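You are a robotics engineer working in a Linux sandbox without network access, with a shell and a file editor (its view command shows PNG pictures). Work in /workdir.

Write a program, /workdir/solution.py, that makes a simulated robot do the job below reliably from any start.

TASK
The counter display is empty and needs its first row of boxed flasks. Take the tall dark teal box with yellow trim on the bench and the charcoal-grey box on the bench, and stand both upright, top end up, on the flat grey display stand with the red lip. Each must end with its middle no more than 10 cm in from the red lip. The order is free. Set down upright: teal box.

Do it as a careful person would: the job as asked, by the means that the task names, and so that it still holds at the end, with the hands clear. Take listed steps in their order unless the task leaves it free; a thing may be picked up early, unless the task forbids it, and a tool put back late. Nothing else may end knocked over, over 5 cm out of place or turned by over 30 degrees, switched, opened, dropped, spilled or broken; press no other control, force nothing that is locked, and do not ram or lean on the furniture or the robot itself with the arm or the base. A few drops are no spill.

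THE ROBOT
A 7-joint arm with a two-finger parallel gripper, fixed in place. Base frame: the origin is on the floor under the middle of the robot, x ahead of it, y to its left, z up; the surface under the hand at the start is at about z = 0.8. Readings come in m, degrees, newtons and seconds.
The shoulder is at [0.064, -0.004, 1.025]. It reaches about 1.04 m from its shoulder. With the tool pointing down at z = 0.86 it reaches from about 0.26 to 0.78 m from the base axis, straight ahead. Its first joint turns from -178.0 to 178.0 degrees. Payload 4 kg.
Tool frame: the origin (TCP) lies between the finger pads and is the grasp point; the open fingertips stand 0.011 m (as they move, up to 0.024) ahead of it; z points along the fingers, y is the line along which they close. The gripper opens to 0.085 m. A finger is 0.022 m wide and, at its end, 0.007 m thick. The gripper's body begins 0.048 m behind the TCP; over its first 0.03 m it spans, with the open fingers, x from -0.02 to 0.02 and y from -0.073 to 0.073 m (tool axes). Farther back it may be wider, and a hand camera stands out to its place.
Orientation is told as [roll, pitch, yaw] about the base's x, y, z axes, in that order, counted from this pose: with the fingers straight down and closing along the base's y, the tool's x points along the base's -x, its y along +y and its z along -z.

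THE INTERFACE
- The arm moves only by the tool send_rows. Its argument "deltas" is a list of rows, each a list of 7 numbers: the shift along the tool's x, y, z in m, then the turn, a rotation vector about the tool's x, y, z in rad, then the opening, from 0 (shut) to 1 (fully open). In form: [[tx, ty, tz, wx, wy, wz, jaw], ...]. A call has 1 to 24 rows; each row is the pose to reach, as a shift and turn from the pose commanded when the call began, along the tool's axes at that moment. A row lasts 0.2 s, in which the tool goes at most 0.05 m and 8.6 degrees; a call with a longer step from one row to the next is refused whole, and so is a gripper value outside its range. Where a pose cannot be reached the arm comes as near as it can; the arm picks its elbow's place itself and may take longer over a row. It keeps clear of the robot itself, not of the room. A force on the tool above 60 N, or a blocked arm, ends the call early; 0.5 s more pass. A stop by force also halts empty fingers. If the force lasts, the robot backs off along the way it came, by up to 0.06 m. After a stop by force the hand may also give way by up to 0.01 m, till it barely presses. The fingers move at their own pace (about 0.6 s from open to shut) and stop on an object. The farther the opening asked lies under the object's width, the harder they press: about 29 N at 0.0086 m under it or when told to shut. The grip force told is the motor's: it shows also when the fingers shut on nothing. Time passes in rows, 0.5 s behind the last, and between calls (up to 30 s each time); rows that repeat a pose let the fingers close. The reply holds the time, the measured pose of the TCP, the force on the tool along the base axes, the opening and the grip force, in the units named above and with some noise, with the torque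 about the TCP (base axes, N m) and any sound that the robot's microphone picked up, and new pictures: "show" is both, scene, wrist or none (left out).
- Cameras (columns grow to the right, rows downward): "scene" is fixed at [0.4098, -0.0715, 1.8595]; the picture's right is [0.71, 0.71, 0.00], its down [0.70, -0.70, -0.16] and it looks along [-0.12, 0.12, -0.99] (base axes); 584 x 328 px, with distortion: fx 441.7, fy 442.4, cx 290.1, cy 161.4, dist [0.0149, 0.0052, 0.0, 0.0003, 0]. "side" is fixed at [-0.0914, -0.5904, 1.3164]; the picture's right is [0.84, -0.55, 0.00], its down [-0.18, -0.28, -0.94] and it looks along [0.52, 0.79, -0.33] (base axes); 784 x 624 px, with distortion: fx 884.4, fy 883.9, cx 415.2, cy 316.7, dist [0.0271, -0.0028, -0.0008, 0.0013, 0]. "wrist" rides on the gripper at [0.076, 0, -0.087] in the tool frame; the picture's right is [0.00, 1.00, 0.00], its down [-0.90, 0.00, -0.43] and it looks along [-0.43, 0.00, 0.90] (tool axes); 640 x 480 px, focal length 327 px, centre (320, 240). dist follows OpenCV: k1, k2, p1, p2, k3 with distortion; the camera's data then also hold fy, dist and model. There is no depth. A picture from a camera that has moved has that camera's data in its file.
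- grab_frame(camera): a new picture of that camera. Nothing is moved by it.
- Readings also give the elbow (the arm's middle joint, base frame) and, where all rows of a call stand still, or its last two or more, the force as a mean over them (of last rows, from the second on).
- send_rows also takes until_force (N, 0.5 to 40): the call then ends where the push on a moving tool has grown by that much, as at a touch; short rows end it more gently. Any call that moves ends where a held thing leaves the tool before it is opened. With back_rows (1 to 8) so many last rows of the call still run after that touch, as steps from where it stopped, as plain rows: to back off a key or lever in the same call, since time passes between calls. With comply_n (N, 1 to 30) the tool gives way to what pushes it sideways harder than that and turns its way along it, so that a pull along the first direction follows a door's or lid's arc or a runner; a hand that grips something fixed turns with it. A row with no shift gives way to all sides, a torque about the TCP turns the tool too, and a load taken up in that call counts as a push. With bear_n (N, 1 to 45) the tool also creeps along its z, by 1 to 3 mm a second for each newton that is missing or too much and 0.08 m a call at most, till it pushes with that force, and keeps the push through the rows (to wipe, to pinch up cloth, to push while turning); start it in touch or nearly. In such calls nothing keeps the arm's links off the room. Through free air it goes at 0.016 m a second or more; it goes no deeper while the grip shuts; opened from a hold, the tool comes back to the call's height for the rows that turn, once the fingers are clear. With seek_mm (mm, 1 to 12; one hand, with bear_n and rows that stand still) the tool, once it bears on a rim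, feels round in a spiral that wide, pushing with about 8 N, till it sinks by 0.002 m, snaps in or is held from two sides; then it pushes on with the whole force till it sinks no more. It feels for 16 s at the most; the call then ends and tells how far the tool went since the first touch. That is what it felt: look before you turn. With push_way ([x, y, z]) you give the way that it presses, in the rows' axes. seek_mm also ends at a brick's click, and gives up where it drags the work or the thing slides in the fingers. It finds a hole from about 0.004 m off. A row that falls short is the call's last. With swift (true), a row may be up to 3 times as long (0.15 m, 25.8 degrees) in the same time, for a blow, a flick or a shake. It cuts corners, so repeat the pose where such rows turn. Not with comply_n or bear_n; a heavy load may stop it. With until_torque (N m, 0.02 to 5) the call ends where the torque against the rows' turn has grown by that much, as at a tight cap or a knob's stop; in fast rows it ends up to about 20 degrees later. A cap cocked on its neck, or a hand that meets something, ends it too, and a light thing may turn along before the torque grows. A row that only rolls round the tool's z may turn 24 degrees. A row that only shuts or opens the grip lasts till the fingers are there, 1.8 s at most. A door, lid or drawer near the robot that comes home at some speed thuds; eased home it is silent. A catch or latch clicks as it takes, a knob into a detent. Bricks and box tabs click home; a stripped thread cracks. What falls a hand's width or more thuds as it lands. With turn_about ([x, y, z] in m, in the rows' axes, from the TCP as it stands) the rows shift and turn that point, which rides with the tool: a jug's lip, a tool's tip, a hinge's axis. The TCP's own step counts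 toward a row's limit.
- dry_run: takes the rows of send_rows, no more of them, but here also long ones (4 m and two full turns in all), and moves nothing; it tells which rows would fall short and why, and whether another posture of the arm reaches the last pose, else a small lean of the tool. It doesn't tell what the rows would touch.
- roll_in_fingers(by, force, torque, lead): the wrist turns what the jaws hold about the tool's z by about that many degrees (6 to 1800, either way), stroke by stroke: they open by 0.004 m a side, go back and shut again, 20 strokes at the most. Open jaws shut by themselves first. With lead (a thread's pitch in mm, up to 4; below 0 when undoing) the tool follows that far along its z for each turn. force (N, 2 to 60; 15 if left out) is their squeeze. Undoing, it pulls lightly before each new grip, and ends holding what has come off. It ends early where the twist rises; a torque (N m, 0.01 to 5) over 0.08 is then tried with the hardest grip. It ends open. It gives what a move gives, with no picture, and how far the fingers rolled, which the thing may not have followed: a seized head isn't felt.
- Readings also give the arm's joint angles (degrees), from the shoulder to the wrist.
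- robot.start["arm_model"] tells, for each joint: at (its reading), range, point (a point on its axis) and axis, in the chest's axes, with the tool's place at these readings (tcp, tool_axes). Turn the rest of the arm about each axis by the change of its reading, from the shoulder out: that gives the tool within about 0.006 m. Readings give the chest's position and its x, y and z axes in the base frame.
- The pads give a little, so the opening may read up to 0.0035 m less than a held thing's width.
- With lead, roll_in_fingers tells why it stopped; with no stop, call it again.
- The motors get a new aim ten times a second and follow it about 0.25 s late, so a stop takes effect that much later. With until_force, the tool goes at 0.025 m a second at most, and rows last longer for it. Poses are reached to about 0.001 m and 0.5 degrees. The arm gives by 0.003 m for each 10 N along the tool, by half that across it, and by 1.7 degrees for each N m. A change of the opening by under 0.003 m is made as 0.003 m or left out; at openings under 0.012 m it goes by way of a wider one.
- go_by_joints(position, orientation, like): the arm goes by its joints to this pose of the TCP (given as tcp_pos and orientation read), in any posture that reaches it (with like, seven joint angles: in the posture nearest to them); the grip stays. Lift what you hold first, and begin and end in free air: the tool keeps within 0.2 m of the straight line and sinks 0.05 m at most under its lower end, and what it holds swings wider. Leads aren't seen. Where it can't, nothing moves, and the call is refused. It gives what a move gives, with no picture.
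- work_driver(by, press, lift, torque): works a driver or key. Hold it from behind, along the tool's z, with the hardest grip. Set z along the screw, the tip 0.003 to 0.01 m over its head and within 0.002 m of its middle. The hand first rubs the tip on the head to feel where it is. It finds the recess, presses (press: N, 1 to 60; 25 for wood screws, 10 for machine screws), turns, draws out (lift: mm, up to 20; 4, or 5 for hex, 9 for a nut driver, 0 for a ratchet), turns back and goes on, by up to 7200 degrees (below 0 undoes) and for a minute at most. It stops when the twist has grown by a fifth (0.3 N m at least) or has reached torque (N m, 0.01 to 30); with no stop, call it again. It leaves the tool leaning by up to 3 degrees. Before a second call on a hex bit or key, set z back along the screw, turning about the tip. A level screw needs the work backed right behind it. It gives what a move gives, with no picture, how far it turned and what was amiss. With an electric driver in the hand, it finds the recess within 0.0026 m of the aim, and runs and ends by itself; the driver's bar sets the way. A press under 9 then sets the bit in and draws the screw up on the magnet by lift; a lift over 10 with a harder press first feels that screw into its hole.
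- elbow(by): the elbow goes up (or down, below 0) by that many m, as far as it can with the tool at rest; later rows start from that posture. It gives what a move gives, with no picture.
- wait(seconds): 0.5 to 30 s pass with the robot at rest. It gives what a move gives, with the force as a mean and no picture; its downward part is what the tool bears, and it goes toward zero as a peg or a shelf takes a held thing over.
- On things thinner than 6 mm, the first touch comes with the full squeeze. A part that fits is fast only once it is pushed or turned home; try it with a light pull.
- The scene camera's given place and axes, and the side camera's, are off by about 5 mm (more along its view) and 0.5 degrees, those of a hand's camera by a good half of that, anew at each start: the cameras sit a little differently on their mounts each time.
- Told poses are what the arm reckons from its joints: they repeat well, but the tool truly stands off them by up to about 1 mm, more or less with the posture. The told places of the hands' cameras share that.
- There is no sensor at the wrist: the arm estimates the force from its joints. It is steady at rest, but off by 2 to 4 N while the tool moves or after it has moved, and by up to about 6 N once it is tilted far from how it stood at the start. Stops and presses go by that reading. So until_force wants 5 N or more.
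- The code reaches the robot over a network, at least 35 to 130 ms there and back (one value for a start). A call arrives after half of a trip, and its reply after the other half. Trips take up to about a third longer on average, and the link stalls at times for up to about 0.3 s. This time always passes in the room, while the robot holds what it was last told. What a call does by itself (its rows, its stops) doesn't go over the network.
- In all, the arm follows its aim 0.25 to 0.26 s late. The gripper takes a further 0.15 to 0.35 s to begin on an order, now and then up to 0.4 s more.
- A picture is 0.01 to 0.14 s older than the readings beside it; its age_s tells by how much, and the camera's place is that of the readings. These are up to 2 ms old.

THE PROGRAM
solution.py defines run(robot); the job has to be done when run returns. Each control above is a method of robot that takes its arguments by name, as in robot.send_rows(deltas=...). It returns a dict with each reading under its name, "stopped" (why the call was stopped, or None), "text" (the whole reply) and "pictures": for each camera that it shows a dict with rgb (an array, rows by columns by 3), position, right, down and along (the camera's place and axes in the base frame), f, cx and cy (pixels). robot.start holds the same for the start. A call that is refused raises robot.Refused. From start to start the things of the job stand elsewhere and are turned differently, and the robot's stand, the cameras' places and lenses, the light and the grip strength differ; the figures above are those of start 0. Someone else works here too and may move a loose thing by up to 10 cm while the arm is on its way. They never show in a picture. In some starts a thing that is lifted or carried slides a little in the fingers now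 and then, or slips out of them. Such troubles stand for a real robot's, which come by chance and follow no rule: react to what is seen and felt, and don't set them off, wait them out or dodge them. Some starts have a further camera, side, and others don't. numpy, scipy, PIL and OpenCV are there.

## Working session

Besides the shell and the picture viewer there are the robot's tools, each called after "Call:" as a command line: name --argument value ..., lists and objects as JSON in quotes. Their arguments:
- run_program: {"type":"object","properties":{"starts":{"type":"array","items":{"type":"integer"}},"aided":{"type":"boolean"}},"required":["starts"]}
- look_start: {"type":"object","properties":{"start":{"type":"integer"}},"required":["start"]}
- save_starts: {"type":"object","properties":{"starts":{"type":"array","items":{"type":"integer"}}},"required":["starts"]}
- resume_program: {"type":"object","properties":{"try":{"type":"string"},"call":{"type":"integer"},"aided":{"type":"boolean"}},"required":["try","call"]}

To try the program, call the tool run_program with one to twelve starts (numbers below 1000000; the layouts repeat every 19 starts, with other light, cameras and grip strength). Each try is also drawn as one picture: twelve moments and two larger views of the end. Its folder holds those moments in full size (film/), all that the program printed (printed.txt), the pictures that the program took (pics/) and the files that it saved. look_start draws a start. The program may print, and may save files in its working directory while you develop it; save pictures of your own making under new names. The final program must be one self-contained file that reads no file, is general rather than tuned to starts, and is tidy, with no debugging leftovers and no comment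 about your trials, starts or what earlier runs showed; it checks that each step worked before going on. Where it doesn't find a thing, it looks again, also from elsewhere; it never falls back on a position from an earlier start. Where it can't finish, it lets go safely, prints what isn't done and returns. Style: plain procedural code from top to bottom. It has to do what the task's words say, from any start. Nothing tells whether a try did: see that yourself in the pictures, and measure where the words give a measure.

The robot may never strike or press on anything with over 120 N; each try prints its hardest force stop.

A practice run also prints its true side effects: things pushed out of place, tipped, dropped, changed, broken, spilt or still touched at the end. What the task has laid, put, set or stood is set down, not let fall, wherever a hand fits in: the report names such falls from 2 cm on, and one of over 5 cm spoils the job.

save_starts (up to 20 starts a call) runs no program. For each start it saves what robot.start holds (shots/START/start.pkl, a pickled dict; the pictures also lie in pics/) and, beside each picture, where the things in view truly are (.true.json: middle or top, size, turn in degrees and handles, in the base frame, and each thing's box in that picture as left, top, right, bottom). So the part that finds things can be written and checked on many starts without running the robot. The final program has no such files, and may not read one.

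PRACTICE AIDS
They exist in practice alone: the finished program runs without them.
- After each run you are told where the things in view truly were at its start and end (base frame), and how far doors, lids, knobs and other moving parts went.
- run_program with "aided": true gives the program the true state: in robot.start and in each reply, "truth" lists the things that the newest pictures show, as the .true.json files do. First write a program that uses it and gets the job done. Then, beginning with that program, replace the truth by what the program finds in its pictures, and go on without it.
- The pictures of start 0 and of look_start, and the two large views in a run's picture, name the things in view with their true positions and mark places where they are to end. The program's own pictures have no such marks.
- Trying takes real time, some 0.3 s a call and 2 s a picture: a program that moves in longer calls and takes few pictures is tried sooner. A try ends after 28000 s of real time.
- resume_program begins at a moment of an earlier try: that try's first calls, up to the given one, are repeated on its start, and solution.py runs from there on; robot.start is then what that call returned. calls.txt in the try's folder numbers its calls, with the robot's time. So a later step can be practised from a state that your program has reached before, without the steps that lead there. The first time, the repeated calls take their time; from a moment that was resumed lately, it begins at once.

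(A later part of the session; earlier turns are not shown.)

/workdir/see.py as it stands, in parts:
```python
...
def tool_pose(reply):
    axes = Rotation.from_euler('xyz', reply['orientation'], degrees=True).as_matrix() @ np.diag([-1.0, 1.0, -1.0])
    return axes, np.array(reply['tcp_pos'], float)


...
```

Call:
run_program --starts '[2,8,11,16,17,18,41,47]' --aided true

```text
start 2: the program ran to its end; ended at 187 s after 141 calls; force stops 0; side effects: none; picture: runs/009_start2/film.png
truly, at the start (base frame, m): flask box middle [0.53, 0.25, 0.953], turned -90.0 degrees; front of the counter display stand top [0.683, 0.15, 0.821], turned 0.0 degrees; sipper box middle [0.55, -0.052, 0.93], turned -18.0 degrees; middle front flask box lid middle [0.526, 0.25, 1.106], turned to -0.0 degrees (shut 0.0, open 170.0)
truly, at the end (base frame, m): flask box middle [0.531, 0.252, 0.953], turned -90.0 degrees; front of the counter display stand top [0.683, 0.15, 0.821], turned 0.0 degrees; sipper box middle [0.552, -0.049, 0.93], turned -18.0 degrees; middle front flask box lid middle [0.527, 0.252, 1.106], turned to 0.0 degrees (shut 0.0, open 170.0)
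truly, parts that move: middle front flask box lid turns from 0 (shut) to 170 (open) degrees: -0 at the start, -0 to -0 on the way, 0 at the end; kitchen scale tare button slides from 0 (shut) to 2 (open) mm: -0 at the start, -0 to -0 on the way, -0 at the end

start 8: the program ran to its end; ended at 184 s after 141 calls; force stops 0; side effects: none; picture: runs/009_start8/film.png
truly, at the start (base frame, m): flask box middle [0.43, 0.15, 0.953], turned -90.0 degrees; front of the counter display stand top [0.583, 0.05, 0.821], turned 0.0 degrees; sipper box middle [0.397, -0.151, 0.93], turned -150.0 degrees; middle front flask box lid middle [0.426, 0.15, 1.106], turned to -0.0 degrees (shut 0.0, open 170.0); flask cap middle [0.715, 0.325, 1.069], turned -90.0 degrees
truly, at the end (base frame, m): flask box middle [0.431, 0.15, 0.953], turned -90.0 degrees; front of the counter display stand top [0.583, 0.05, 0.821], turned 0.0 degrees; sipper box middle [0.398, -0.152, 0.93], turned -149.0 degrees; middle front flask box lid middle [0.427, 0.15, 1.106], turned to -0.0 degrees (shut 0.0, open 170.0)
truly, parts that move: middle front flask box lid turns from 0 (shut) to 170 (open) degrees: -0 at the start, -0 to -0 on the way, -0 at the end; kitchen scale tare button slides from 0 (shut) to 2 (open) mm: -0 at the start, -0 to -0 on the way, -0 at the end

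start 11: the program ran to its end; ended at 198 s after 141 calls; force stops 0; side effects: none; picture: runs/009_start11/film.png
truly, at the start (base frame, m): flask box middle [0.48, 0.15, 0.953], turned -90.0 degrees; front of the counter display stand top [0.633, 0.05, 0.821], turned 0.0 degrees; sipper box middle [0.383, -0.118, 0.93], turned 78.0 degrees; middle front flask box lid middle [0.476, 0.15, 1.106], turned to -0.0 degrees (shut 0.0, open 170.0)
truly, at the end (base frame, m): flask box middle [0.481, 0.15, 0.953], turned -90.0 degrees; front of the counter display stand top [0.633, 0.05, 0.821], turned 0.0 degrees; sipper box middle [0.382, -0.118, 0.93], turned 78.0 degrees; middle front flask box lid middle [0.477, 0.15, 1.106], turned to -0.0 degrees (shut 0.0, open 170.0)
truly, parts that move: middle front flask box lid turns from 0 (shut) to 170 (open) degrees: -0 at the start, -0 to -0 on the way, -0 at the end; kitchen scale tare button slides from 0 (shut) to 2 (open) mm: -0 at the start, -0 to -0 on the way, -0 at the end

start 16: the program ran to its end; ended at 181 s after 141 calls; force stops 0; side effects: none; picture: runs/009_start16/film.png
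truly, at the start (base frame, m): flask box middle [0.48, 0.15, 0.953], turned -90.0 degrees; front of the counter display stand top [0.633, 0.05, 0.821], turned 0.0 degrees; sipper box middle [0.49, -0.043, 0.93], turned -51.0 degrees; middle front flask box lid middle [0.476, 0.15, 1.106], turned to -0.0 degrees (shut 0.0, open 170.0); flask cap middle [0.765, 0.325, 1.069], turned -90.0 degrees
truly, at the end (base frame, m): flask box middle [0.481, 0.15, 0.953], turned -90.0 degrees; front of the counter display stand top [0.633, 0.05, 0.821], turned 0.0 degrees; sipper box middle [0.489, -0.043, 0.93], turned -51.0 degrees; middle front flask box lid middle [0.477, 0.15, 1.106], turned to -0.0 degrees (shut 0.0, open 170.0)
truly, parts that move: middle front flask box lid turns from 0 (shut) to 170 (open) degrees: -0 at the start, -0 to -0 on the way, -0 at the end; kitchen scale tare button slides from 0 (shut) to 2 (open) mm: -0 at the start, -0 to -0 on the way, -0 at the end

start 17: the program ran to its end; ended at 181 s after 141 calls; force stops 0; side effects: upper box broken; picture: runs/009_start17/film.png
truly, at the start (base frame, m): flask box middle [0.43, 0.2, 0.953], turned -90.0 degrees; front of the counter display stand top [0.583, 0.1, 0.821], turned 0.0 degrees; sipper box middle [0.328, -0.092, 0.93], turned -15.0 degrees; middle front flask box lid middle [0.426, 0.2, 1.106], turned to -0.0 degrees (shut 0.0, open 170.0)
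truly, at the end (base frame, m): flask box middle [0.431, 0.2, 0.953], turned -90.0 degrees; front of the counter display stand top [0.583, 0.1, 0.821], turned 0.0 degrees; sipper box middle [0.329, -0.092, 0.93], turned -15.0 degrees; middle front flask box lid middle [0.427, 0.2, 1.106], turned to -0.0 degrees (shut 0.0, open 170.0)
truly, parts that move: middle front flask box lid turns from 0 (shut) to 170 (open) degrees: -0 at the start, -0 to -0 on the way, -0 at the end; kitchen scale tare button slides from 0 (shut) to 2 (open) mm: -0 at the start, -0 to -0 on the way, -0 at the end

start 18: the program ran to its end; ended at 191 s after 141 calls; force stops 0; side effects: none; picture: runs/009_start18/film.png
truly, at the start (base frame, m): flask box middle [0.48, 0.2, 0.953], turned -90.0 degrees; front of the counter display stand top [0.633, 0.1, 0.821], turned 0.0 degrees; sipper box middle [0.367, 0.052, 0.93], turned 151.0 degrees; middle front flask box lid middle [0.476, 0.2, 1.106], turned to -0.0 degrees (shut 0.0, open 170.0)
truly, at the end (base frame, m): flask box middle [0.481, 0.201, 0.953], turned -90.0 degrees; front of the counter display stand top [0.633, 0.1, 0.821], turned 0.0 degrees; sipper box middle [0.369, 0.054, 0.93], turned 151.0 degrees; middle front flask box lid middle [0.477, 0.201, 1.106], turned to -0.0 degrees (shut 0.0, open 170.0)
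truly, parts that move: middle front flask box lid turns from 0 (shut) to 170 (open) degrees: -0 at the start, -0 to -0 on the way, -0 at the end

start 41: the program ran to its end; ended at 182 s after 141 calls; force stops 0; side effects: none; picture: runs/009_start41/film.png
truly, at the start (base frame, m): flask box middle [0.48, 0.2, 0.953], turned -90.0 degrees; front of the counter display stand top [0.633, 0.1, 0.821], turned 0.0 degrees; sipper box middle [0.45, -0.128, 0.93], turned -78.0 degrees; middle front flask box lid middle [0.476, 0.2, 1.106], turned to -0.0 degrees (shut 0.0, open 170.0)
truly, at the end (base frame, m): flask box middle [0.48, 0.202, 0.953], turned -90.0 degrees; front of the counter display stand top [0.633, 0.1, 0.821], turned 0.0 degrees; sipper box middle [0.451, -0.129, 0.93], turned -78.0 degrees; middle front flask box lid middle [0.476, 0.202, 1.106], turned to 0.0 degrees (shut 0.0, open 170.0)
truly, parts that move: middle front flask box lid turns from 0 (shut) to 170 (open) degrees: -0 at the start, -0 to -0 on the way, 0 at the end; kitchen scale tare button slides from 0 (shut) to 2 (open) mm: -0 at the start, -0 to -0 on the way, -0 at the end

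start 47: the program ran to its end; ended at 191 s after 141 calls; force stops 0; side effects: none; picture: runs/009_start47/film.png
truly, at the start (base frame, m): flask box middle [0.53, 0.15, 0.953], turned -90.0 degrees; front of the counter display stand top [0.683, 0.05, 0.821], turned 0.0 degrees; sipper box middle [0.534, -0.082, 0.93], turned 81.0 degrees; kitchen scale tare button middle [0.644, -0.35, 0.819], slid to -0.0 (shut 0.0, open 0.002); middle front flask box lid middle [0.526, 0.15, 1.106], turned to -0.0 degrees (shut 0.0, open 170.0)
truly, at the end (base frame, m): flask box middle [0.531, 0.151, 0.953], turned -90.0 degrees; front of the counter display stand top [0.683, 0.05, 0.821], turned 0.0 degrees; sipper box middle [0.535, -0.081, 0.93], turned 81.0 degrees; middle front flask box lid middle [0.527, 0.151, 1.106], turned to -0.0 degrees (shut 0.0, open 170.0)
truly, parts that move: kitchen scale tare button slides from 0 (shut) to 2 (open) mm: -0 at the start, -0 to -0 on the way, -0 at the end; middle front flask box lid turns from 0 (shut) to 170 (open) degrees: -0 at the start, -0 to -0 on the way, -0 at the end
```

```bash
cd /workdir && python - <<'E'
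import pickle,glob,numpy as np
from see import tool_pose
for f in sorted(glob.glob('runs/009_*/log.pkl')):
    L=pickle.load(open(f,'rb'))
    G=[d for d in L if 'info' in d and d['info'][0]=='grey box']; Tl=[d for d in L if 'info' in d and d['info'][0]!='grey box']
    print(f[5:-8],'teal',Tl[0]['finger_gap'],Tl[0]['grip_force'],' '.join('%.1f/%.0f'%(1000*d['finger_gap'],d['grip_force']) for d in G))
    if '17' in f:
        for d in G:
            A,tcp=tool_pose(d); n,k,rot,top=d['info']
            print('   ',np.round(1000*(tcp-top)@rot),round(np.degrees(np.arccos(-A[2,2]))),d['finger_gap'],d['grip_force'],d['wrist_force'],[l for l in d['text'].split('\n') if 'heard' in l])
for f in sorted(glob.glob('runs/00[78]_*/log.pkl')):
    L=pickle.load(open(f,'rb')); print(f[5:-8],[(d['finger_gap'],d['grip_force']) for d in L if d['tag']=='grip'])
E
cat runs/009_start17/printed.txt | head; ls runs/009_start17
```

```text
009_start11 teal 0.0788 43.5 69.6/20 69.2/20 69.2/20 69.2/20 69.2/20 69.2/21 69.2/20 69.6/21 69.2/21 69.6/21 69.2/20 69.2/20 69.2/20
009_start16 teal 0.0789 28.5 72.9/27 72.9/25 72.9/25 72.9/25 72.9/25 72.9/25 72.9/25 72.9/25 72.9/25 72.9/25 72.9/25 72.9/25 72.9/25
009_start17 teal 0.0788 43.6 68.9/16 68.9/15 68.4/18 68.4/19 68.4/19 68.4/19 68.9/15 68.9/17 68.4/18 68.4/17 68.4/18 68.4/18 68.4/19
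    [  4.  -0. -20.] 25 0.0689 15.7 [-3.5, 1.0, 0.1] ['heard: crack']
    [ 5. -0. -2.] 25 0.0689 15.4 [-3.0, 1.4, -1.0] []
    [ -8.   0. -14.] 26 0.0684 17.9 [-3.2, 0.2, -2.3] []
    [10.  0. -8.] 36 0.0684 19.0 [-3.2, 1.1, -1.6] []
    [ 6. -0. -4.] 23 0.0684 18.7 [-2.1, 1.0, -1.7] []
    [ 4.  0. -3.] 17 0.0684 18.9 [-2.7, 2.4, -1.5] []
    [ 21.   0. -16.] 24 0.0689 15.4 [-1.0, 1.1, -2.6] []
    [30.  0. -4.] 38 0.0689 17.0 [-1.5, 0.6, -2.3] []
    [  6.  -0. -10.] 23 0.0684 18.2 [-1.3, 0.9, 0.1] []
    [  3.   0. -10.] 30 0.0684 16.9 [-3.0, 1.5, 0.3] []
    [ 26.  -0. -13.] 23 0.0684 18.2 [-1.9, 0.1, 0.6] []
    [-3. -0. -4.] 1 0.0684 17.8 [-1.4, 1.4, 1.8] []
    [  1.  -0. -14.] 26 0.0684 19.0 [-2.6, 1.0, -2.1] []
009_start18 teal 0.0788 23.8 73.3/24 72.9/23 72.9/23 72.9/24 72.9/24 72.9/23 72.9/23 72.9/24 72.9/23 72.9/24 72.9/23 72.9/24 72.9/23
009_start2 teal 0.0788 24.0 73.2/23 73.2/23 73.2/23 73.2/23 73.2/23 73.2/23 73.2/23 73.2/24 73.2/23 73.2/23 73.2/23 73.2/24 73.2/23
009_start41 teal 0.0788 22.1 73.1/19 73.1/20 73.1/17 73.1/17 73.1/17 73.1/17 73.1/18 73.1/19 73.1/20 73.1/17 73.1/19 73.1/18 73.1/17
009_start47 teal 0.0788 41.7 69.5/22 69.5/20 69.5/20 69.9/20 69.9/20 69.5/20 69.5/20 69.5/20 69.9/20 69.9/20 69.9/20 69.9/20 69.5/20
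009_start8 teal 0.0788 41.0 69.7/25 69.9/22 69.9/24 69.9/23 69.7/21 69.7/23 69.7/20 69.7/23 69.7/20 69.7/22 69.7/20 69.7/23 69.7/20
007_start0 [(0.0788, 22.7), (0.0732, 22.5)]
007_start5 [(0.0788, 23.8), (0.072, 16.7)]
008_start1 [(0.0788, 37.9), (0.072, 29.7)]
008_start10 [(0.0788, 31.4), (0.0721, 21.7)]
008_start16 [(0.0789, 27.4), (0.0789, 27.8), (0.0789, 28.1), (0.0729, 26.4)]
008_start20 [(0.0792, 23.9), (0.0725, 22.2)]
008_start21 [(0.0787, 25.8), (0.0787, 24.9), (0.0716, 21.7)]
008_start22 [(0.0788, 28.1), (0.0733, 21.7)]
008_start23 [(0.0788, 38.6), (0.0704, 29.5)]
008_start24 [(0.079, 17.5), (0.079, 17.2), (0.0737, 16.8)]
008_start25 [(0.0787, 30.2), (0.0711, 24.4)]
008_start26 [(0.0787, 41.3), (0.0707, 25.8)]
008_start6 [(0.0788, 22.3), (0.0731, 22.2), (0.0728, 18.7)]
008_start9 [(0.0792, 20.6), (0.0731, 20.1)]
calls.txt
film
film.png
log.pkl
out.txt
pics
printed.txt
solution.py
```

View /workdir/runs/009_start17/film.png

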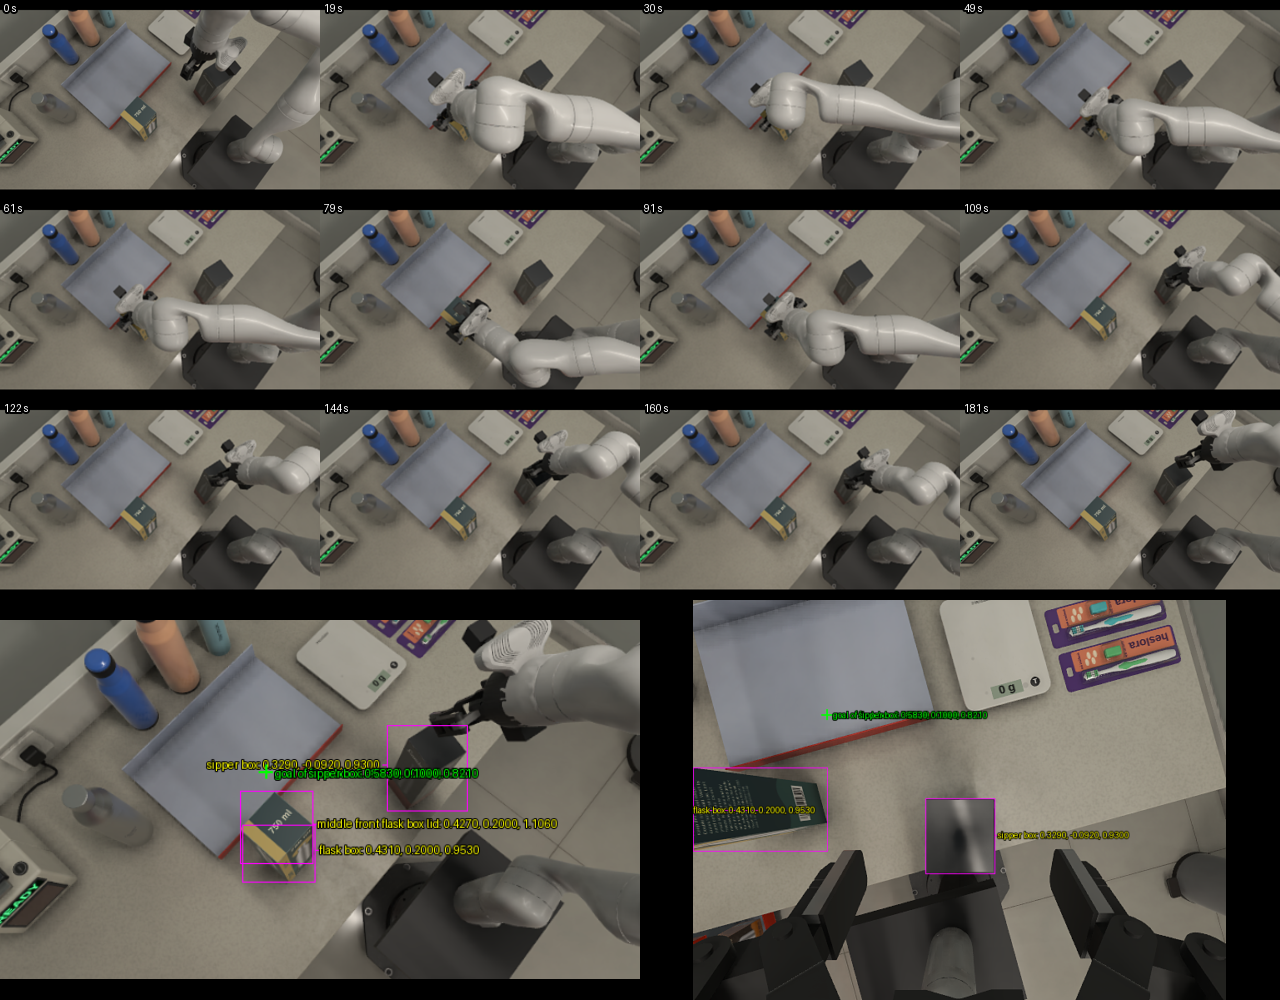

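```bash
cd /workdir && ls && wc main.py && cat main.py
```

```text
data.py
dev_poses.py
dev_tail.py
exp_aided.py
main.py
mont.py
pics
rep.py
runs
see.py
sh.py
shots
solution.py
start0
summ.py
t1.py
t10.py
t11.py
t12.py
t13.py
t14.py
t2.py
t3.py
t4.py
t5.py
t6.py
t7.py
t8.py
t9.py
v
wm.py
  662  4218 31951 main.py
"""Stands the teal and the grey flask box upright on the display stand, just behind its red lip.

Everything is found with the wrist camera. Each box is gripped at its top, carried low over the bench in short,
checked legs, lifted over the lip and lowered until the deck bears it. A fresh look decides what is left to do.
"""
import itertools

import cv2
import numpy as np
from scipy.spatial.transform import Rotation

# Sizes of the things (m).
TEAL, GREY = 'teal box', 'grey box'
SIZE = {TEAL: np.array([0.080, 0.080, 0.306]), GREY: np.array([0.075, 0.075, 0.260])}
BENCH_Z = 0.8
STAND_WIDTH, STAND_DEPTH = 0.400, 0.276
DECK_HEIGHT, LIP_HEIGHT = 0.0215, 0.034

# The hand.
FULL_GAP = 0.085
PAD_SIZE = np.array([0.022, 0.007, 0.0375])
PAD_TIP = 0.011
# What the left half of the open hand hides in the wrist picture (pixels from its middle).
HAND_OUTLINE = np.array([[-400, 130], [-270, 135], [-232, 128], [-200, 105], [-166, 54], [-144, 44], [-110, 44],
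                         [-103, 95], [-135, 175], [-120, 215], [-84, 198], [40, 198], [40, 300], [-400, 300]])

HAND_TILT = 25
# How much wider each box's top is than the opening reads while it is gripped.
OVERHANG = {TEAL: 0.0018, GREY: -0.0013}
GRIP_DEPTH, GRIP_AHEAD, SQUEEZE, LEAST_FORCE = 0.021, 0.004, 0.009, 4.0

# Places to look from, and places and heights for a box's foot, counted from the lip's foot.
LOOK_Z, CLEAR_Z = 1.33, 1.22
LOOK_SPOTS = [(0.36, -0.12), (0.55, 0.08), (0.36, 0.24)]
FURTHER_SPOTS = [(0.30, 0.06), (0.50, -0.28), (0.62, -0.08), (0.58, 0.32)]
READY_X, GOAL_X, LIMIT_X, SLOT_Y = -0.068, 0.068, 0.094, 0.09
LOW_CARRY, HIGH_CARRY, LEG = 0.012, 0.045, 0.045
ATTEMPTS = 16

UP = np.array([0.0, 0.0, 1.0])
known = {}


def turn(axis, degrees):
    """Rotation matrix, or a stack of them, about one base axis."""
    return Rotation.from_rotvec(np.multiply.outer(np.radians(degrees), np.eye(3)['xyz'.index(axis)])).as_matrix()


def grid(*ranges):
    return np.stack(np.meshgrid(*ranges, indexing='ij'), -1).reshape(-1, len(ranges))


def span(limit, step):
    return np.arange(-round(limit / step), round(limit / step) + 1) * step


def tool_pose(reply):
    axes = Rotation.from_euler('xyz', reply['orientation'], degrees=True).as_matrix() @ np.diag([-1.0, 1.0, -1.0])
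    return axes, np.array(reply['tcp_pos'], float)


def balance(rgb):
    """Scales the colours so that the bench comes out as 1 and the black hand as neutral."""
    img = cv2.GaussianBlur(rgb.astype(np.float32), (0, 0), 0.8) + 1
    pixels = img[::4, ::4].reshape(-1, 3)
    level = pixels.sum(1)
    dark, low, high = np.percentile(level, [12, 60, 90])
    white = np.median(pixels[(level >= low) & (level <= high)], 0)
    black = np.log(np.median(pixels[level <= dark], 0) / white)
    return ((img / white) ** np.clip(black.mean() / np.minimum(black, -0.1), 0.7, 1.4)).astype(np.float32)


def make_view(reply, mount):
    """The wrist picture with its camera, and a mask of what the hand leaves free."""
    picture = reply['pictures']['wrist']
    axes, _ = tool_pose(reply)
    view = {'img': balance(picture['rgb']), 'f': picture['f'], 'middle': np.array([picture['cx'], picture['cy']]) - 0.5,
            'rot': np.array([picture['right'], picture['down'], picture['along']], float),
            'pos': np.array(picture['position']) + axes @ mount}
    free = np.zeros(view['img'].shape[:2], np.uint8)
    free[4:-4, 4:-4] = 1
    scale = view['f'] / 0.11
    shift = view['middle'] - scale * (view['rot'] @ axes @ mount)[:2]
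    for side in (1, -1):
        outline = (HAND_OUTLINE + [scale * (FULL_GAP - reply['finger_gap']) / 2, 0]) * [side, 1]
        cv2.fillPoly(free, [np.int32(outline + shift)], 0)
    view['free'] = free
    return view


def project(view, points):
    local = (points - view['pos']) @ view['rot'].T
    return view['middle'] + view['f'] * local[..., :2] / np.maximum(local[..., 2:], 0.01)


def pick(image, pixels):
    """The image's values at the nearest pixels."""
    columns = np.clip(pixels[..., 0] + 0.5, 0, image.shape[1] - 1).astype(np.int32)
    rows = np.clip(pixels[..., 1] + 0.5, 0, image.shape[0] - 1).astype(np.int32)
    return image[rows, columns]


def block_edges(size, spacing):
    """Points along a block's edges, each as [place, normal of one face, normal of the other]."""
    eye, rows = np.eye(3), []
    for along, one, two in itertools.product(range(3), (-1, 1), (-1, 1)):
        first, second = one * eye[along - 1], two * eye[along - 2]
        count = max(3, round(size[along] / spacing))
        for share in (np.arange(count) + 0.5) / count - 0.5:
            rows.append([(first / 2 + second / 2 + share * eye[along]) * size, first, second])
    return np.array(rows)


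def outline_weights(view, edges, rots, places):
    """For each pose and edge point: 0 off the outline, else how squarely the edge is seen."""
    eye = np.einsum('hij,hi->hj', rots, view['pos'] - places)
    one = eye @ edges[:, 1].T - (edges[:, 0] * edges[:, 1]).sum(1)
    two = eye @ edges[:, 2].T - (edges[:, 0] * edges[:, 2]).sum(1)
    distance = np.linalg.norm(eye[:, None] - edges[:, 0], axis=2)
    return (one * two < 0) * np.hypot(one, two) / distance


def contrast(views, edges, rots, places, margin):
    """For each pose: how well the outline parts a darker inside from its surroundings (up to 1)."""
    total, count = np.zeros(len(places)), np.full(len(places), 0.08 * len(edges))
    out = margin * (edges[:, 1] + edges[:, 2])
    for view, start in itertools.product(views, range(0, len(places), 4000)):
        part = slice(start, start + 4000)
        weight = outline_weights(view, edges, rots[part], places[part])
        inner, outer = (project(view, points @ rots[part].transpose(0, 2, 1) + places[part, None])
                        for points in (edges[:, 0] - out, edges[:, 0] + out))
        weight *= pick(view['free'], inner) * pick(view['free'], outer)
        used = weight > 0
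        inner, outer = pick(view['img'], inner[used]), pick(view['img'], outer[used])
        step = np.abs(outer - inner).sum(1) / (0.25 * (outer + inner).sum(1) + 0.1)
        value = np.zeros_like(weight)
        value[used] = np.minimum(step, 1) * np.where(outer.sum(1) > inner.sum(1), 1, 0.4)
        total[part] += (weight * value).sum(1)
        count[part] += weight.sum(1)
    return total / count


def edge_misses(view, edges, rot, place, reach):
    """Looks across the outline for the picture's edges.

    Gives for each point seen: the miss (pixels), its change with the pose, its weight, and the edge's strength.
    """
    weight = outline_weights(view, edges, rot[None], place[None])[0]
    pixels = project(view, edges[:, 0] @ rot.T + place)
    used = (weight > 0.15) & (pick(view['free'], pixels) > 0)
    if not used.any():
        return np.zeros((0, 9))
    edges, weight, pixels = edges[used], weight[used], pixels[used]

    def flow(way):
        return (project(view, (edges[:, 0] + 1e-5 * way) @ rot.T + place) - pixels) / 1e-5

    along = flow(np.cross(edges[:, 1], edges[:, 2]))
    along /= np.linalg.norm(along, axis=1, keepdims=True)
    across = along[:, ::-1] * [1, -1]
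    offsets = span(reach + 1.5, 0.5)
    probes = np.float32(pixels[:, None] + offsets[:, None] * across[:, None])
    profile = np.mean([cv2.remap(view['img'], probes + np.float32(k * along[:, None]), None, cv2.INTER_LINEAR,
                                 borderMode=cv2.BORDER_REPLICATE) for k in (-2, -1, 0, 1, 2)], 0)
    slope = np.abs(profile[:, 4:] - profile[:, :-4]).mean(2)
    offsets, rows = offsets[2:-2], np.arange(len(edges))
    peak = (slope * (1 - 0.4 * (offsets / reach) ** 2))[:, 1:-1].argmax(1) + 1
    before, top, after = (slope[rows, peak + k] for k in (-1, 0, 1))
    miss = offsets[peak] + np.clip(0.25 * (after - before) / np.maximum(2 * top - before - after, 1e-6), -0.5, 0.5)
    strength = np.clip((top / (profile.mean((1, 2)) + 0.1) - 0.04) / 0.12, 0, 1)
    ways = list(np.eye(3)) + [np.cross(axis, edges[:, 0]) for axis in np.eye(3)]
    return np.column_stack([miss] + [(flow(way) * across).sum(1) for way in ways] + [weight, strength])


def fit(views, edges, rot, place, slack, reaches=(6, 4, 3, 2, 2)):
    """Fits a pose to the pictures' edges; slack is its freedom along (m) and about (degrees) its own axes.

    Gives the pose and the share of its outline that lies on edges.
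    """
    slack = np.maximum(np.r_[slack[:3], np.radians(slack[3:])], 1e-6)
    moved = np.zeros(6)
    for reach in reaches:
        rows = np.vstack([edge_misses(view, edges, rot, place, reach) for view in views])
        miss, change, weight = rows[:, 0], rows[:, 1:7], rows[:, 7] * rows[:, 8]
        step = np.zeros(6)
        for _ in range(6):
            trust = weight / (1 + ((miss - change @ step) / (0.3 * reach)) ** 2) ** 2
            step = np.linalg.solve(change.T @ (change * trust[:, None]) + np.diag(slack ** -2),
                                   change.T @ (trust * miss) - moved / slack ** 2)
        moved += step
        rot, place = rot @ Rotation.from_rotvec(step[3:]).as_matrix(), place + rot @ step[:3]
    rows = np.vstack([edge_misses(view, edges, rot, place, 4) for view in views])
    share = (rows[:, 7] * rows[:, 8] * (np.abs(rows[:, 0]) < 1.5)).sum() / (rows[:, 7].sum() + 0.02 * len(edges))
    return rot, place, share


def calibrate(replies):
    """Finds how far the wrist camera sits off its told place, from the pads of the open fingers.

    Gives how well the pads were seen, and that offset in the tool's axes.
    """
    views = [make_view(reply, np.zeros(3)) for reply in replies]
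    view = dict(views[-1], img=np.mean([view['img'] for view in views], 0), free=np.ones_like(views[0]['free']))
    axes, tcp = tool_pose(replies[-1])
    pads = []
    for side in (-1, 1):
        pad = block_edges(PAD_SIZE, 0.001)
        outward = pad[:, 1] + pad[:, 2]
        inner = (outward[:, 1] == -side) & (outward[:, 2] >= 0)
        clear = (np.abs(pad[:, 0]) < PAD_SIZE / 2 - [0.003, 0.001, 0.003]).any(1)
        pad = pad[clear & (inner | (outward[:, 0] + outward[:, 2] == 2))]
        pad[:, 0] += [0, side * (replies[-1]['finger_gap'] + PAD_SIZE[1]) / 2, PAD_TIP - PAD_SIZE[2] / 2]
        pads.append(pad)
    pads = np.vstack(pads)
    fits = []
    for depth in span(0.012, 0.003):
        places = tcp + grid(span(0.014, 0.001), span(0.014, 0.001), [depth]) @ axes.T
        score = contrast([view], pads[::3], np.broadcast_to(axes, (len(places), 3, 3)), places, 0.001)
        fits.append(fit([view], pads, axes, places[score.argmax()], [0.01, 0.01, 0.01, 0, 0, 0], (4, 3, 2, 2)))
    _, place, share = max(fits, key=lambda result: result[2])
    return share, axes.T @ (tcp - place)


def find_stand(views):
    """Looks for a thin red line of the stand's width with a plain, light deck behind it.

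    Gives how well that is met (up to 1), the stand's axes, and the middle of the lip's foot.
    """
    cell = 0.002
    xs, ys = np.arange(0.1, 1.2, cell), np.arange(-0.8, 0.8, cell)
    points = grid(xs, ys, [BENCH_Z + DECK_HEIGHT])
    total, count = np.zeros((len(points), 2), np.float32), np.full((len(points), 1), 0.3, np.float32)
    for view in views:
        img, pixels = view['img'], project(view, points)
        red = (img[..., 0] - img[..., 1:].mean(2)) / (img.sum(2) + 0.3)
        ridge = np.clip(cv2.morphologyEx(red, cv2.MORPH_TOPHAT, np.ones((15, 15), np.uint8)) / 0.04 - 0.3, 0, 1)
        plain = (cv2.morphologyEx(img, cv2.MORPH_GRADIENT, np.ones((7, 7), np.uint8)).max(2) < 0.15) & (img.mean(2) > 0.5)
        free = pick(view['free'], pixels)[:, None]
        total += pick(np.dstack([ridge, plain]), pixels) * free
        count += free
    chart = (total / count).reshape(len(xs), len(ys), 2)
    length, depth, best = round(STAND_WIDTH / cell), round(0.4 * STAND_DEPTH / cell), (0.0, np.eye(3), np.zeros(3))
    for heading in span(45, 1):
        warp = cv2.getRotationMatrix2D((len(ys) / 2, len(xs) / 2), heading, 1)
        ridge, plain = cv2.split(cv2.warpAffine(chart, warp, chart.shape[1::-1]))
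        line, longer = (cv2.blur(ridge, (round(k * length) + 1, 3), borderType=cv2.BORDER_CONSTANT) for k in (1, 1.2))
        deck = np.roll(cv2.blur(plain, (length + 1, 2 * depth + 1), borderType=cv2.BORDER_CONSTANT), -depth - 8, 0)
        _, value, _, spot = cv2.minMaxLoc((2.2 * line - 1.2 * longer) * np.minimum(deck / 0.6, 1))
        if value > best[0]:
            column, row = cv2.invertAffineTransform(warp) @ [*spot, 1]
            best = value, turn('z', -heading), np.array([xs[0] + cell * row, ys[0] + cell * column, BENCH_Z])
    return best


def to_stand(places):
    """Base places as the stand has them: in from the lip, along it, and up from the bench."""
    rot, lip = known['stand']
    return (places - lip) @ rot


def from_stand(places):
    rot, lip = known['stand']
    return lip + places @ rot.T


def floor_height(places):
    """The height of what a box would stand on at these places: the stand's deck or the bench."""
    local = to_stand(places)
    inside = (local[..., 0] > 0) & (local[..., 0] < STAND_DEPTH) & (np.abs(local[..., 1]) < STAND_WIDTH / 2)
    return BENCH_Z + DECK_HEIGHT * inside


def face_colours(views, size, rot, place):
    """The colours at points spread over a block's faces, where these are seen."""
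    points = grid(*[span(0.36, 0.09)] * 2, [0.5])
    points = np.vstack([np.roll(points * side, axis, 1) for axis in range(3) for side in (1, -1)])
    normals = np.trunc(2 * points) @ rot.T
    points = place + (points * size) @ rot.T
    colours = []
    for view in views:
        rays, pixels = view['pos'] - points, project(view, points)
        seen = ((rays * normals).sum(1) > 0.15 * np.linalg.norm(rays, axis=1)) & (pick(view['free'], pixels) > 0)
        colours.append(pick(view['img'], pixels[seen]))
    return np.vstack(colours)


def likeness(views, name, rot, place):
    """How well the colours on the faces of a box in this pose suit the named box (up to 1)."""
    colours = face_colours(views, SIZE[name], rot, place)
    if len(colours) < 20:
        return 0.0
    hue = (colours - colours[:, :1]) / (colours.sum(1, keepdims=True) + 0.1)
    teal = ((hue[:, 1] > 0.025) & (hue[:, 2] < 2.5 * hue[:, 1]) & (hue[:, 2] > 0) & (colours.mean(1) < 0.7)).mean()
    grey = ((np.abs(hue).max(1) < 0.05) & (hue[:, 1] < 0.025) & (colours.mean(1) < 0.7)).mean()
    return min(1.0, teal / 0.4) if name == TEAL else min(1.0, grey / 0.55) * max(0.0, 1 - teal / 0.4)


def footing(views, foot):
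    """The share of the ground round a place that some view shows as light bench or deck."""
    ring = foot + turn('z', np.arange(0, 360, 15)) @ [0.07, 0, 0]
    pixels = [project(view, ring) for view in views]
    return np.max([pick(view['free'], at) * (pick(view['img'], at).mean(1) > 0.75)
< truncated lines 336-374 >
    """Finds the top face of a held box, which may have slid down or swung about the pads since it was in this pose."""
    edges = block_edges(size * [1, 1, 0], 0.001)
    edges = edges[(edges[:, 1, 2] + edges[:, 2, 2] > 0) & (np.abs(edges[:, 0, :2]).min(1) < size[1] / 2 - 0.002)]
    edges[:, 2], edges[:, 1] = edges[:, 1] + edges[:, 2] - 2 * UP, UP
    changes = grid(span(0.005, 0.001), [0], np.arange(-0.034, 0.003, 0.001), span(28, 2))
    rots = rot @ turn('y', changes[:, 3])
    offsets = rot.T @ (top - pivot) + changes[:, :3]
    score = contrast([view], edges[::3], rots, pivot + np.einsum('hij,hj->hi', rots, offsets), 0.0008)
    best = (score - np.abs(changes) @ [8, 0, 1, 0.003]).argmax()
    edges[:, 0] += offsets[best]
    rot, pivot, share = fit([view], edges, rots[best], pivot, [0.003, 0.001, 0.005, 0, 8, 1], (4, 3, 3, 2, 2))
    return rot, pivot + rot @ offsets[best], share


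def heading_of(rot):
    return np.degrees(np.arctan2(rot[1, 0], rot[0, 0]))


def lean_of(rot):
    return np.degrees(np.arccos(min(1.0, rot[2, 2])))


def squared(rot):
    """Upright axes along a box's sides, with x as nearly toward the stand as may be."""
    ahead = heading_of(known['stand'][0])
    return turn('z', ahead + (heading_of(rot) - ahead + 45) % 90 - 45)


def hand_axes(rot):
    """The tool's axes for a box with these axes: leaning so that the camera looks straight down on it."""
    return rot @ turn('y', -HAND_TILT) @ np.diag([1.0, -1.0, -1.0])


def note(reply, aim):
    """Keeps the newest readings and the commanded pose, from which the next rows count."""
    astray = reply['stopped'] and "on the row's line" not in reply['text']
    known['reply'] = reply
    known['aim'] = tool_pose(reply) if astray or np.linalg.norm(aim[1] - reply['tcp_pos']) > 0.012 else aim
    return reply


def move(robot, axes, tcp, step=0.04, about=np.zeros(3), look=False, **options):
    """Moves the tool to a pose, so that a point riding with it goes straight."""
    while True:
        old_axes, old_tcp = known['aim']
        shift, twist = old_axes.T @ (tcp - old_tcp), Rotation.from_matrix(old_axes.T @ axes)
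        way = shift + twist.apply(about) - about
        count = 1 + int(max(np.linalg.norm([shift, way], axis=1).max() / step, np.degrees(twist.magnitude()) / 7))
        shares = np.arange(1, min(count, 23) + 1) / count
        twists = Rotation.from_rotvec(np.outer(shares, twist.as_rotvec()))
        shifts = np.outer(shares, way) + about - twists.apply(about)
        rows = np.column_stack([shifts, twists.as_rotvec(), 0 * shares + known['opening'] / FULL_GAP]).tolist()
        if look and count <= 23:
            reply = robot.send_rows(deltas=rows + rows[-1:], show='wrist', **options)
        else:
            reply = robot.send_rows(deltas=rows, show='none', **options)
        gone = old_axes @ shifts[-1]
        if reply['stopped']:
            gone *= np.clip(gone @ (reply['tcp_pos'] - old_tcp) / (gone @ gone + 1e-12), 0, 1)
        note(reply, (old_axes @ twists.as_matrix()[-1], old_tcp + gone))
        if count <= 23 or reply['stopped']:
            return reply


def set_fingers(robot, opening, look=False):
    known['opening'] = opening
    return move(robot, *known['aim'], look=look)


def newest_view(robot):
    """The view from where the hand is now."""
    if 'wrist' not in (known['reply'].get('pictures') or {}):
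        set_fingers(robot, known['opening'], look=True)
    return make_view(known['reply'], known['mount'][1])


def rise(robot):
    """Opens the fingers and takes the hand straight up, clear of everything."""
    if known['opening'] < FULL_GAP:
        set_fingers(robot, FULL_GAP)
    axes, tcp = known['aim']
    if tcp[2] < CLEAR_Z:
        move(robot, axes, np.r_[tcp[:2], CLEAR_Z], 0.02)


def take_posture(robot):
    """Brings the arm, high over the bench, into a posture from which rows reach all of the work."""
    axes, tcp = hand_axes(np.eye(3)), np.r_[LOOK_SPOTS[0], LOOK_Z]
    move(robot, known['aim'][0], np.r_[known['aim'][1][:2], max(known['aim'][1][2], CLEAR_Z + 0.03)])
    angles = Rotation.from_matrix(axes @ np.diag([-1.0, 1.0, -1.0])).as_euler('xyz', degrees=True)
    try:
        note(robot.go_by_joints(position=tcp.tolist(), orientation=angles.tolist(), like=[-15, 0, 0, 60, 0, 95, 15]),
             (axes, tcp))
    except robot.Refused:
        move(robot, axes, tcp)


def survey(robot):
    """Finds the stand and both boxes from high up, from further places if need be. Gives what was not found."""
    replies = []
    for spots in (LOOK_SPOTS, FURTHER_SPOTS):
        gaps = np.linalg.norm(np.subtract(spots, known['aim'][1][:2]), axis=1)
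        for spot in spots if gaps[0] < gaps[-1] else spots[::-1]:
            move(robot, hand_axes(np.eye(3)), np.r_[spot, LOOK_Z], look=True)
            newest_view(robot)
            replies.append(known['reply'])
        known['mount'] = max(known['mount'], calibrate(replies), key=lambda result: result[0])
        views = [make_view(reply, known['mount'][1]) for reply in replies]
        score, *stand = find_stand(views)
        if score < 0.4:
            missing = ['display stand']
            continue
        known['stand'], known['boxes'] = stand, {}
        for name in SIZE:
            score, rot, place = find_box(views, name)
            if score > (0.33 if spots is LOOK_SPOTS else 0.25):
                known['boxes'][name] = squared(rot), np.r_[place[:2], floor_height(place) + SIZE[name][2] / 2]
        missing = [name for name in SIZE if name not in known['boxes']]
        if not missing:
            break
    return missing


def is_placed(name):
    x, y, _ = to_stand(known['boxes'][name][1])
    return SIZE[name][0] / 2 - 0.005 < x < LIMIT_X and abs(y) < (STAND_WIDTH - SIZE[name][1]) / 2


def clearance(name, spots):
    """How far these spots, as the stand has them, lie from the sides of the box that is not the named one."""
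    room = np.full(spots.shape[:-1], 1.0)
    for other, (rot, place) in known['boxes'].items():
        if other != name:
            offsets = (spots - to_stand(place)[:2]) @ (known['stand'][0].T @ rot)[:2, :2]
            room = np.linalg.norm(np.maximum(np.abs(offsets) - SIZE[other][:2] / 2, 0), axis=-1)
    return room


def plan_way(name):
    """Chooses a slot behind the lip and a short way to it that keeps off the other box. Gives its cost and corners."""
    start = to_stand(known['boxes'][name][1])[:2]
    on_deck = floor_height(known['boxes'][name][1]) > BENCH_Z
    detours = grid(np.linspace(-0.2, READY_X, 5), span(0.36, 0.04))
    ways = np.array([[start, via, start if on_deck else (READY_X, slot), (GOAL_X, slot)]
                     for via in ([start] if on_deck else [start, *detours]) for slot in span(0.14, 0.01)])
    legs = np.diff(ways, axis=1)
    spots = ways[:, :-1, None] + legs[:, :, None] * np.linspace(0, 1, 20)[:, None]
    crowding = (np.maximum(0.11 - clearance(name, spots), 0) / 0.015) ** 2
    crowding += 100 * (not on_deck) * (np.arange(3)[:, None] < 2) * (spots[..., 0] > max(READY_X, start[0]) + 0.001)
    cost = (np.linalg.norm(legs, axis=2) * (1 + crowding.mean(2))).sum(1) + 0.02 * (np.abs(legs[:, 0]).sum(1) > 0)
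    cost += 2 * np.abs(np.abs(ways[:, -1, 1]) - SLOT_Y) + 30 * np.maximum(0.13 - clearance(name, ways[:, -1]), 0)
    if name == GREY:
        cost += 0.3 + 100 * max(0.1 - clearance(name, start), 0)
    return cost.min(), ways[cost.argmin()]


def grip_pose(name):
    rot, place = known['boxes'][name]
    return hand_axes(rot), place + rot @ [GRIP_AHEAD, 0, SIZE[name][2] / 2 - GRIP_DEPTH]


def line_up(robot, name):
    """Brings the open hand just over the box, correcting by close looks. False if the box is not there any more."""
    for height in (0.14, 0.05, 0.05, 0.05):
        axes, tcp = grip_pose(name)
        if move(robot, axes, tcp + UP * height, look=True)['stopped']:
            return False
        rot, place = known['boxes'][name]
        new_rot, new_place, share = refine_box(newest_view(robot), name, rot, place)
        if share < 0.45 or abs(new_place[2] - place[2]) > 0.012:
            return False
        known['boxes'][name] = rot @ turn('z', (heading_of(rot.T @ new_rot))), np.r_[new_place[:2], place[2]]
        if height < 0.1 and np.linalg.norm((new_place - place)[:2]) < 0.004:
            return True
    return False


def grip(robot, name):
    """Grips the box at its top. Gives how it sits in the hand, or None if the grip is no good."""
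    axes, tcp = grip_pose(name)
    move(robot, axes, tcp + UP * 0.045)
    for _ in range(2):
        if known['aim'][1][2] > tcp[2] + 0.004:
            move(robot, axes, tcp, 0.01, until_force=8)
        if known['aim'][1][2] > tcp[2] + 0.025:
            break
    if known['reply']['tcp_pos'][2] > tcp[2] + 0.005:
        return None
    size = SIZE[name].copy()
    reply = set_fingers(robot, size[1] - SQUEEZE, look=True)
    if reply['grip_force'] < LEAST_FORCE or reply['finger_gap'] > size[1] + 0.004:
        return None
    size[1] = min(reply['finger_gap'] + OVERHANG[name], size[1] + 0.001)
    (axes, tcp), view = tool_pose(reply), newest_view(robot)
    rot, place = known['boxes'][name]
    top = place + UP * size[2] / 2
    seen_rot, seen_top, share = held_top(view, size, rot, top, tcp)
    if share < 0.45 or lean_of(seen_rot) > 8:
        return None
    front = seen_top + 0.4 * size[0] * seen_rot[:, 0]
    size[1] *= np.clip((view['pos'] - top)[2] / (view['pos'] - front)[2], 0.975, 1.025)
    seat = hand_axes(np.eye(3)).T, axes.T @ (np.r_[seen_top[:2], top[2]] - tcp)
    return {'name': name, 'size': size, 'first': seat, 'now': seat, 'slid': 0.0, 'swung': 0.0}


def held_pose(hold):
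    """The held box's axes and the middle of its foot."""
    axes, tcp = tool_pose(known['reply'])
    rot = axes @ hold['now'][0]
    return rot, tcp + axes @ hold['now'][1] - rot[:, 2] * hold['size'][2]


def check_hold(robot, hold):
    """Feels the grip and sees how the box hangs in it now. False if it is no longer held."""
    for _ in range(2):
        if known['reply']['grip_force'] < LEAST_FORCE:
            set_fingers(robot, known['opening'], look=True)
    if known['reply']['grip_force'] < LEAST_FORCE:
        return False
    view = newest_view(robot)
    (axes, tcp), (first_rot, first_top) = tool_pose(known['reply']), hold['first']
    rot, top, share = held_top(view, hold['size'], axes @ first_rot, tcp + axes @ first_top, tcp)
    rot, top = axes.T @ rot, axes.T @ (top - tcp)
    slid = first_top @ first_rot[:, 2] - top @ rot[:, 2]
    swung = np.degrees(Rotation.from_matrix(first_rot.T @ rot).as_rotvec()[1])
    if share > 0.45 and (abs(slid - hold['slid']) > 0.002 or abs(swung - hold['swung']) > 2.5):
        swung *= abs(swung) > 2.5
        hold.update(now=(first_rot @ turn('y', swung), top), slid=slid, swung=swung)
    return True


def move_box(robot, hold, rot, foot, step, **options):
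    """Moves the held box's foot straight to a place and checks the hold there."""
    seat_rot, seat_top = hold['now']
    axes, about = rot @ seat_rot.T, seat_top - seat_rot[:, 2] * hold['size'][2]
    move(robot, axes, foot - axes @ about, step, about, look=True, **options)
    return check_hold(robot, hold)


def stand_has_moved(robot):
    score, _, lip = find_stand([newest_view(robot)])
    return score > 0.6 and (np.abs(to_stand(lip)[:2]) > [0.015, 0.04]).any()


def carry(robot, hold, way):
    """Carries the box to over its slot: low, so that a slip does no harm, and high only across the lip.

    Ends early where the box slides, swings or is lost, or where the stand is no longer in its place.
    """
    rot, foot = held_pose(hold)
    on_deck = floor_height(foot) > BENCH_Z
    corners = way if on_deck else way[:-1]
    marks = np.r_[0, np.cumsum(np.linalg.norm(np.diff(corners, axis=0), axis=1) + 1e-6)]
    first, last = heading_of(rot), heading_of(known['stand'][0])
    count = 1 + int(marks[-1] / LEG)
    height = floor_height(foot) - BENCH_Z + LOW_CARRY
    legs = [(first + (last - first) * share ** 2, [*(np.interp(share * marks[-1], marks, c) for c in corners.T), height], 0.015)
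            for share in np.linspace(0, 1, count + 1)]
    if not on_deck:
        legs += [(last, [*way[-2], HIGH_CARRY], 0.02), (last, [*way[-1], HIGH_CARRY], 0.036)]
    for number, (heading, spot, step) in enumerate(legs):
        if not move_box(robot, hold, turn('z', heading), from_stand(np.array(spot)), step):
            return
        if known['reply']['stopped'] or hold['slid'] > 0.006 or abs(hold['swung']) > 5:
            return
        if number == count and stand_has_moved(robot):
            return


def set_down(robot, hold):
    """Brings the held box upright and clear of the lip, and lowers it until it stands. False if it does not."""
    half = hold['size'][0] / 2
    for _ in range(8):
        if known['reply']['grip_force'] < LEAST_FORCE:
            return False
        rot, foot = held_pose(hold)
        upright, (x, y, z) = turn('z', heading_of(rot)), to_stand(foot)
        at_lip = abs(x) < half + 0.01 and abs(y) < STAND_WIDTH / 2 + half
        floor = floor_height(foot) - BENCH_Z
        if at_lip or lean_of(rot) > 4:
            under = LIP_HEIGHT if at_lip and abs(x) < half - 0.012 else floor
            spot = [np.copysign(half + 0.022, x) if at_lip else x, y, max(z, under + 0.006)]
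            move_box(robot, hold, upright, from_stand(np.array(spot)), 0.015)
        elif z > floor + 0.0025:
            move_box(robot, hold, rot, from_stand(np.array([x, y, floor - 0.003])), 0.004, until_force=6)
            if known['reply']['stopped'] and to_stand(held_pose(hold)[1])[2] > z - 0.001 and z < floor + 0.008:
                return True
        else:
            return True
    return False


def shelve(robot, name):
    """One attempt to take a box and stand it on the stand. It ends with the hand open and clear."""
    hold = grip(robot, name) if line_up(robot, name) else None
    if hold:
        carry(robot, hold, plan_way(name)[1])
        if not set_down(robot, hold):
            print(f'The {name} did not stay in the grip.')
    rise(robot)


def run(robot):
    known.clear()
    known.update(opening=FULL_GAP, mount=(0.0, np.zeros(3)), boxes={})
    note(robot.start, tool_pose(robot.start))
    take_posture(robot)
    missing = survey(robot)
    for _ in range(ATTEMPTS):
        left = [name for name in known['boxes'] if not is_placed(name)]
        if not left:
            break
        shelve(robot, min(left, key=lambda name: plan_way(name)[0]))
        missing = survey(robot)
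    for name in missing:
        print(f'Not done: the {name} was not found.')
    for name, (_, place) in known['boxes'].items():
        if is_placed(name):
            print(f'The {name} stands upright on the stand, {100 * to_stand(place)[0]:.1f} cm in from the lip.')
        else:
            print(f'Not done: the {name} is not in its place on the stand.')
```

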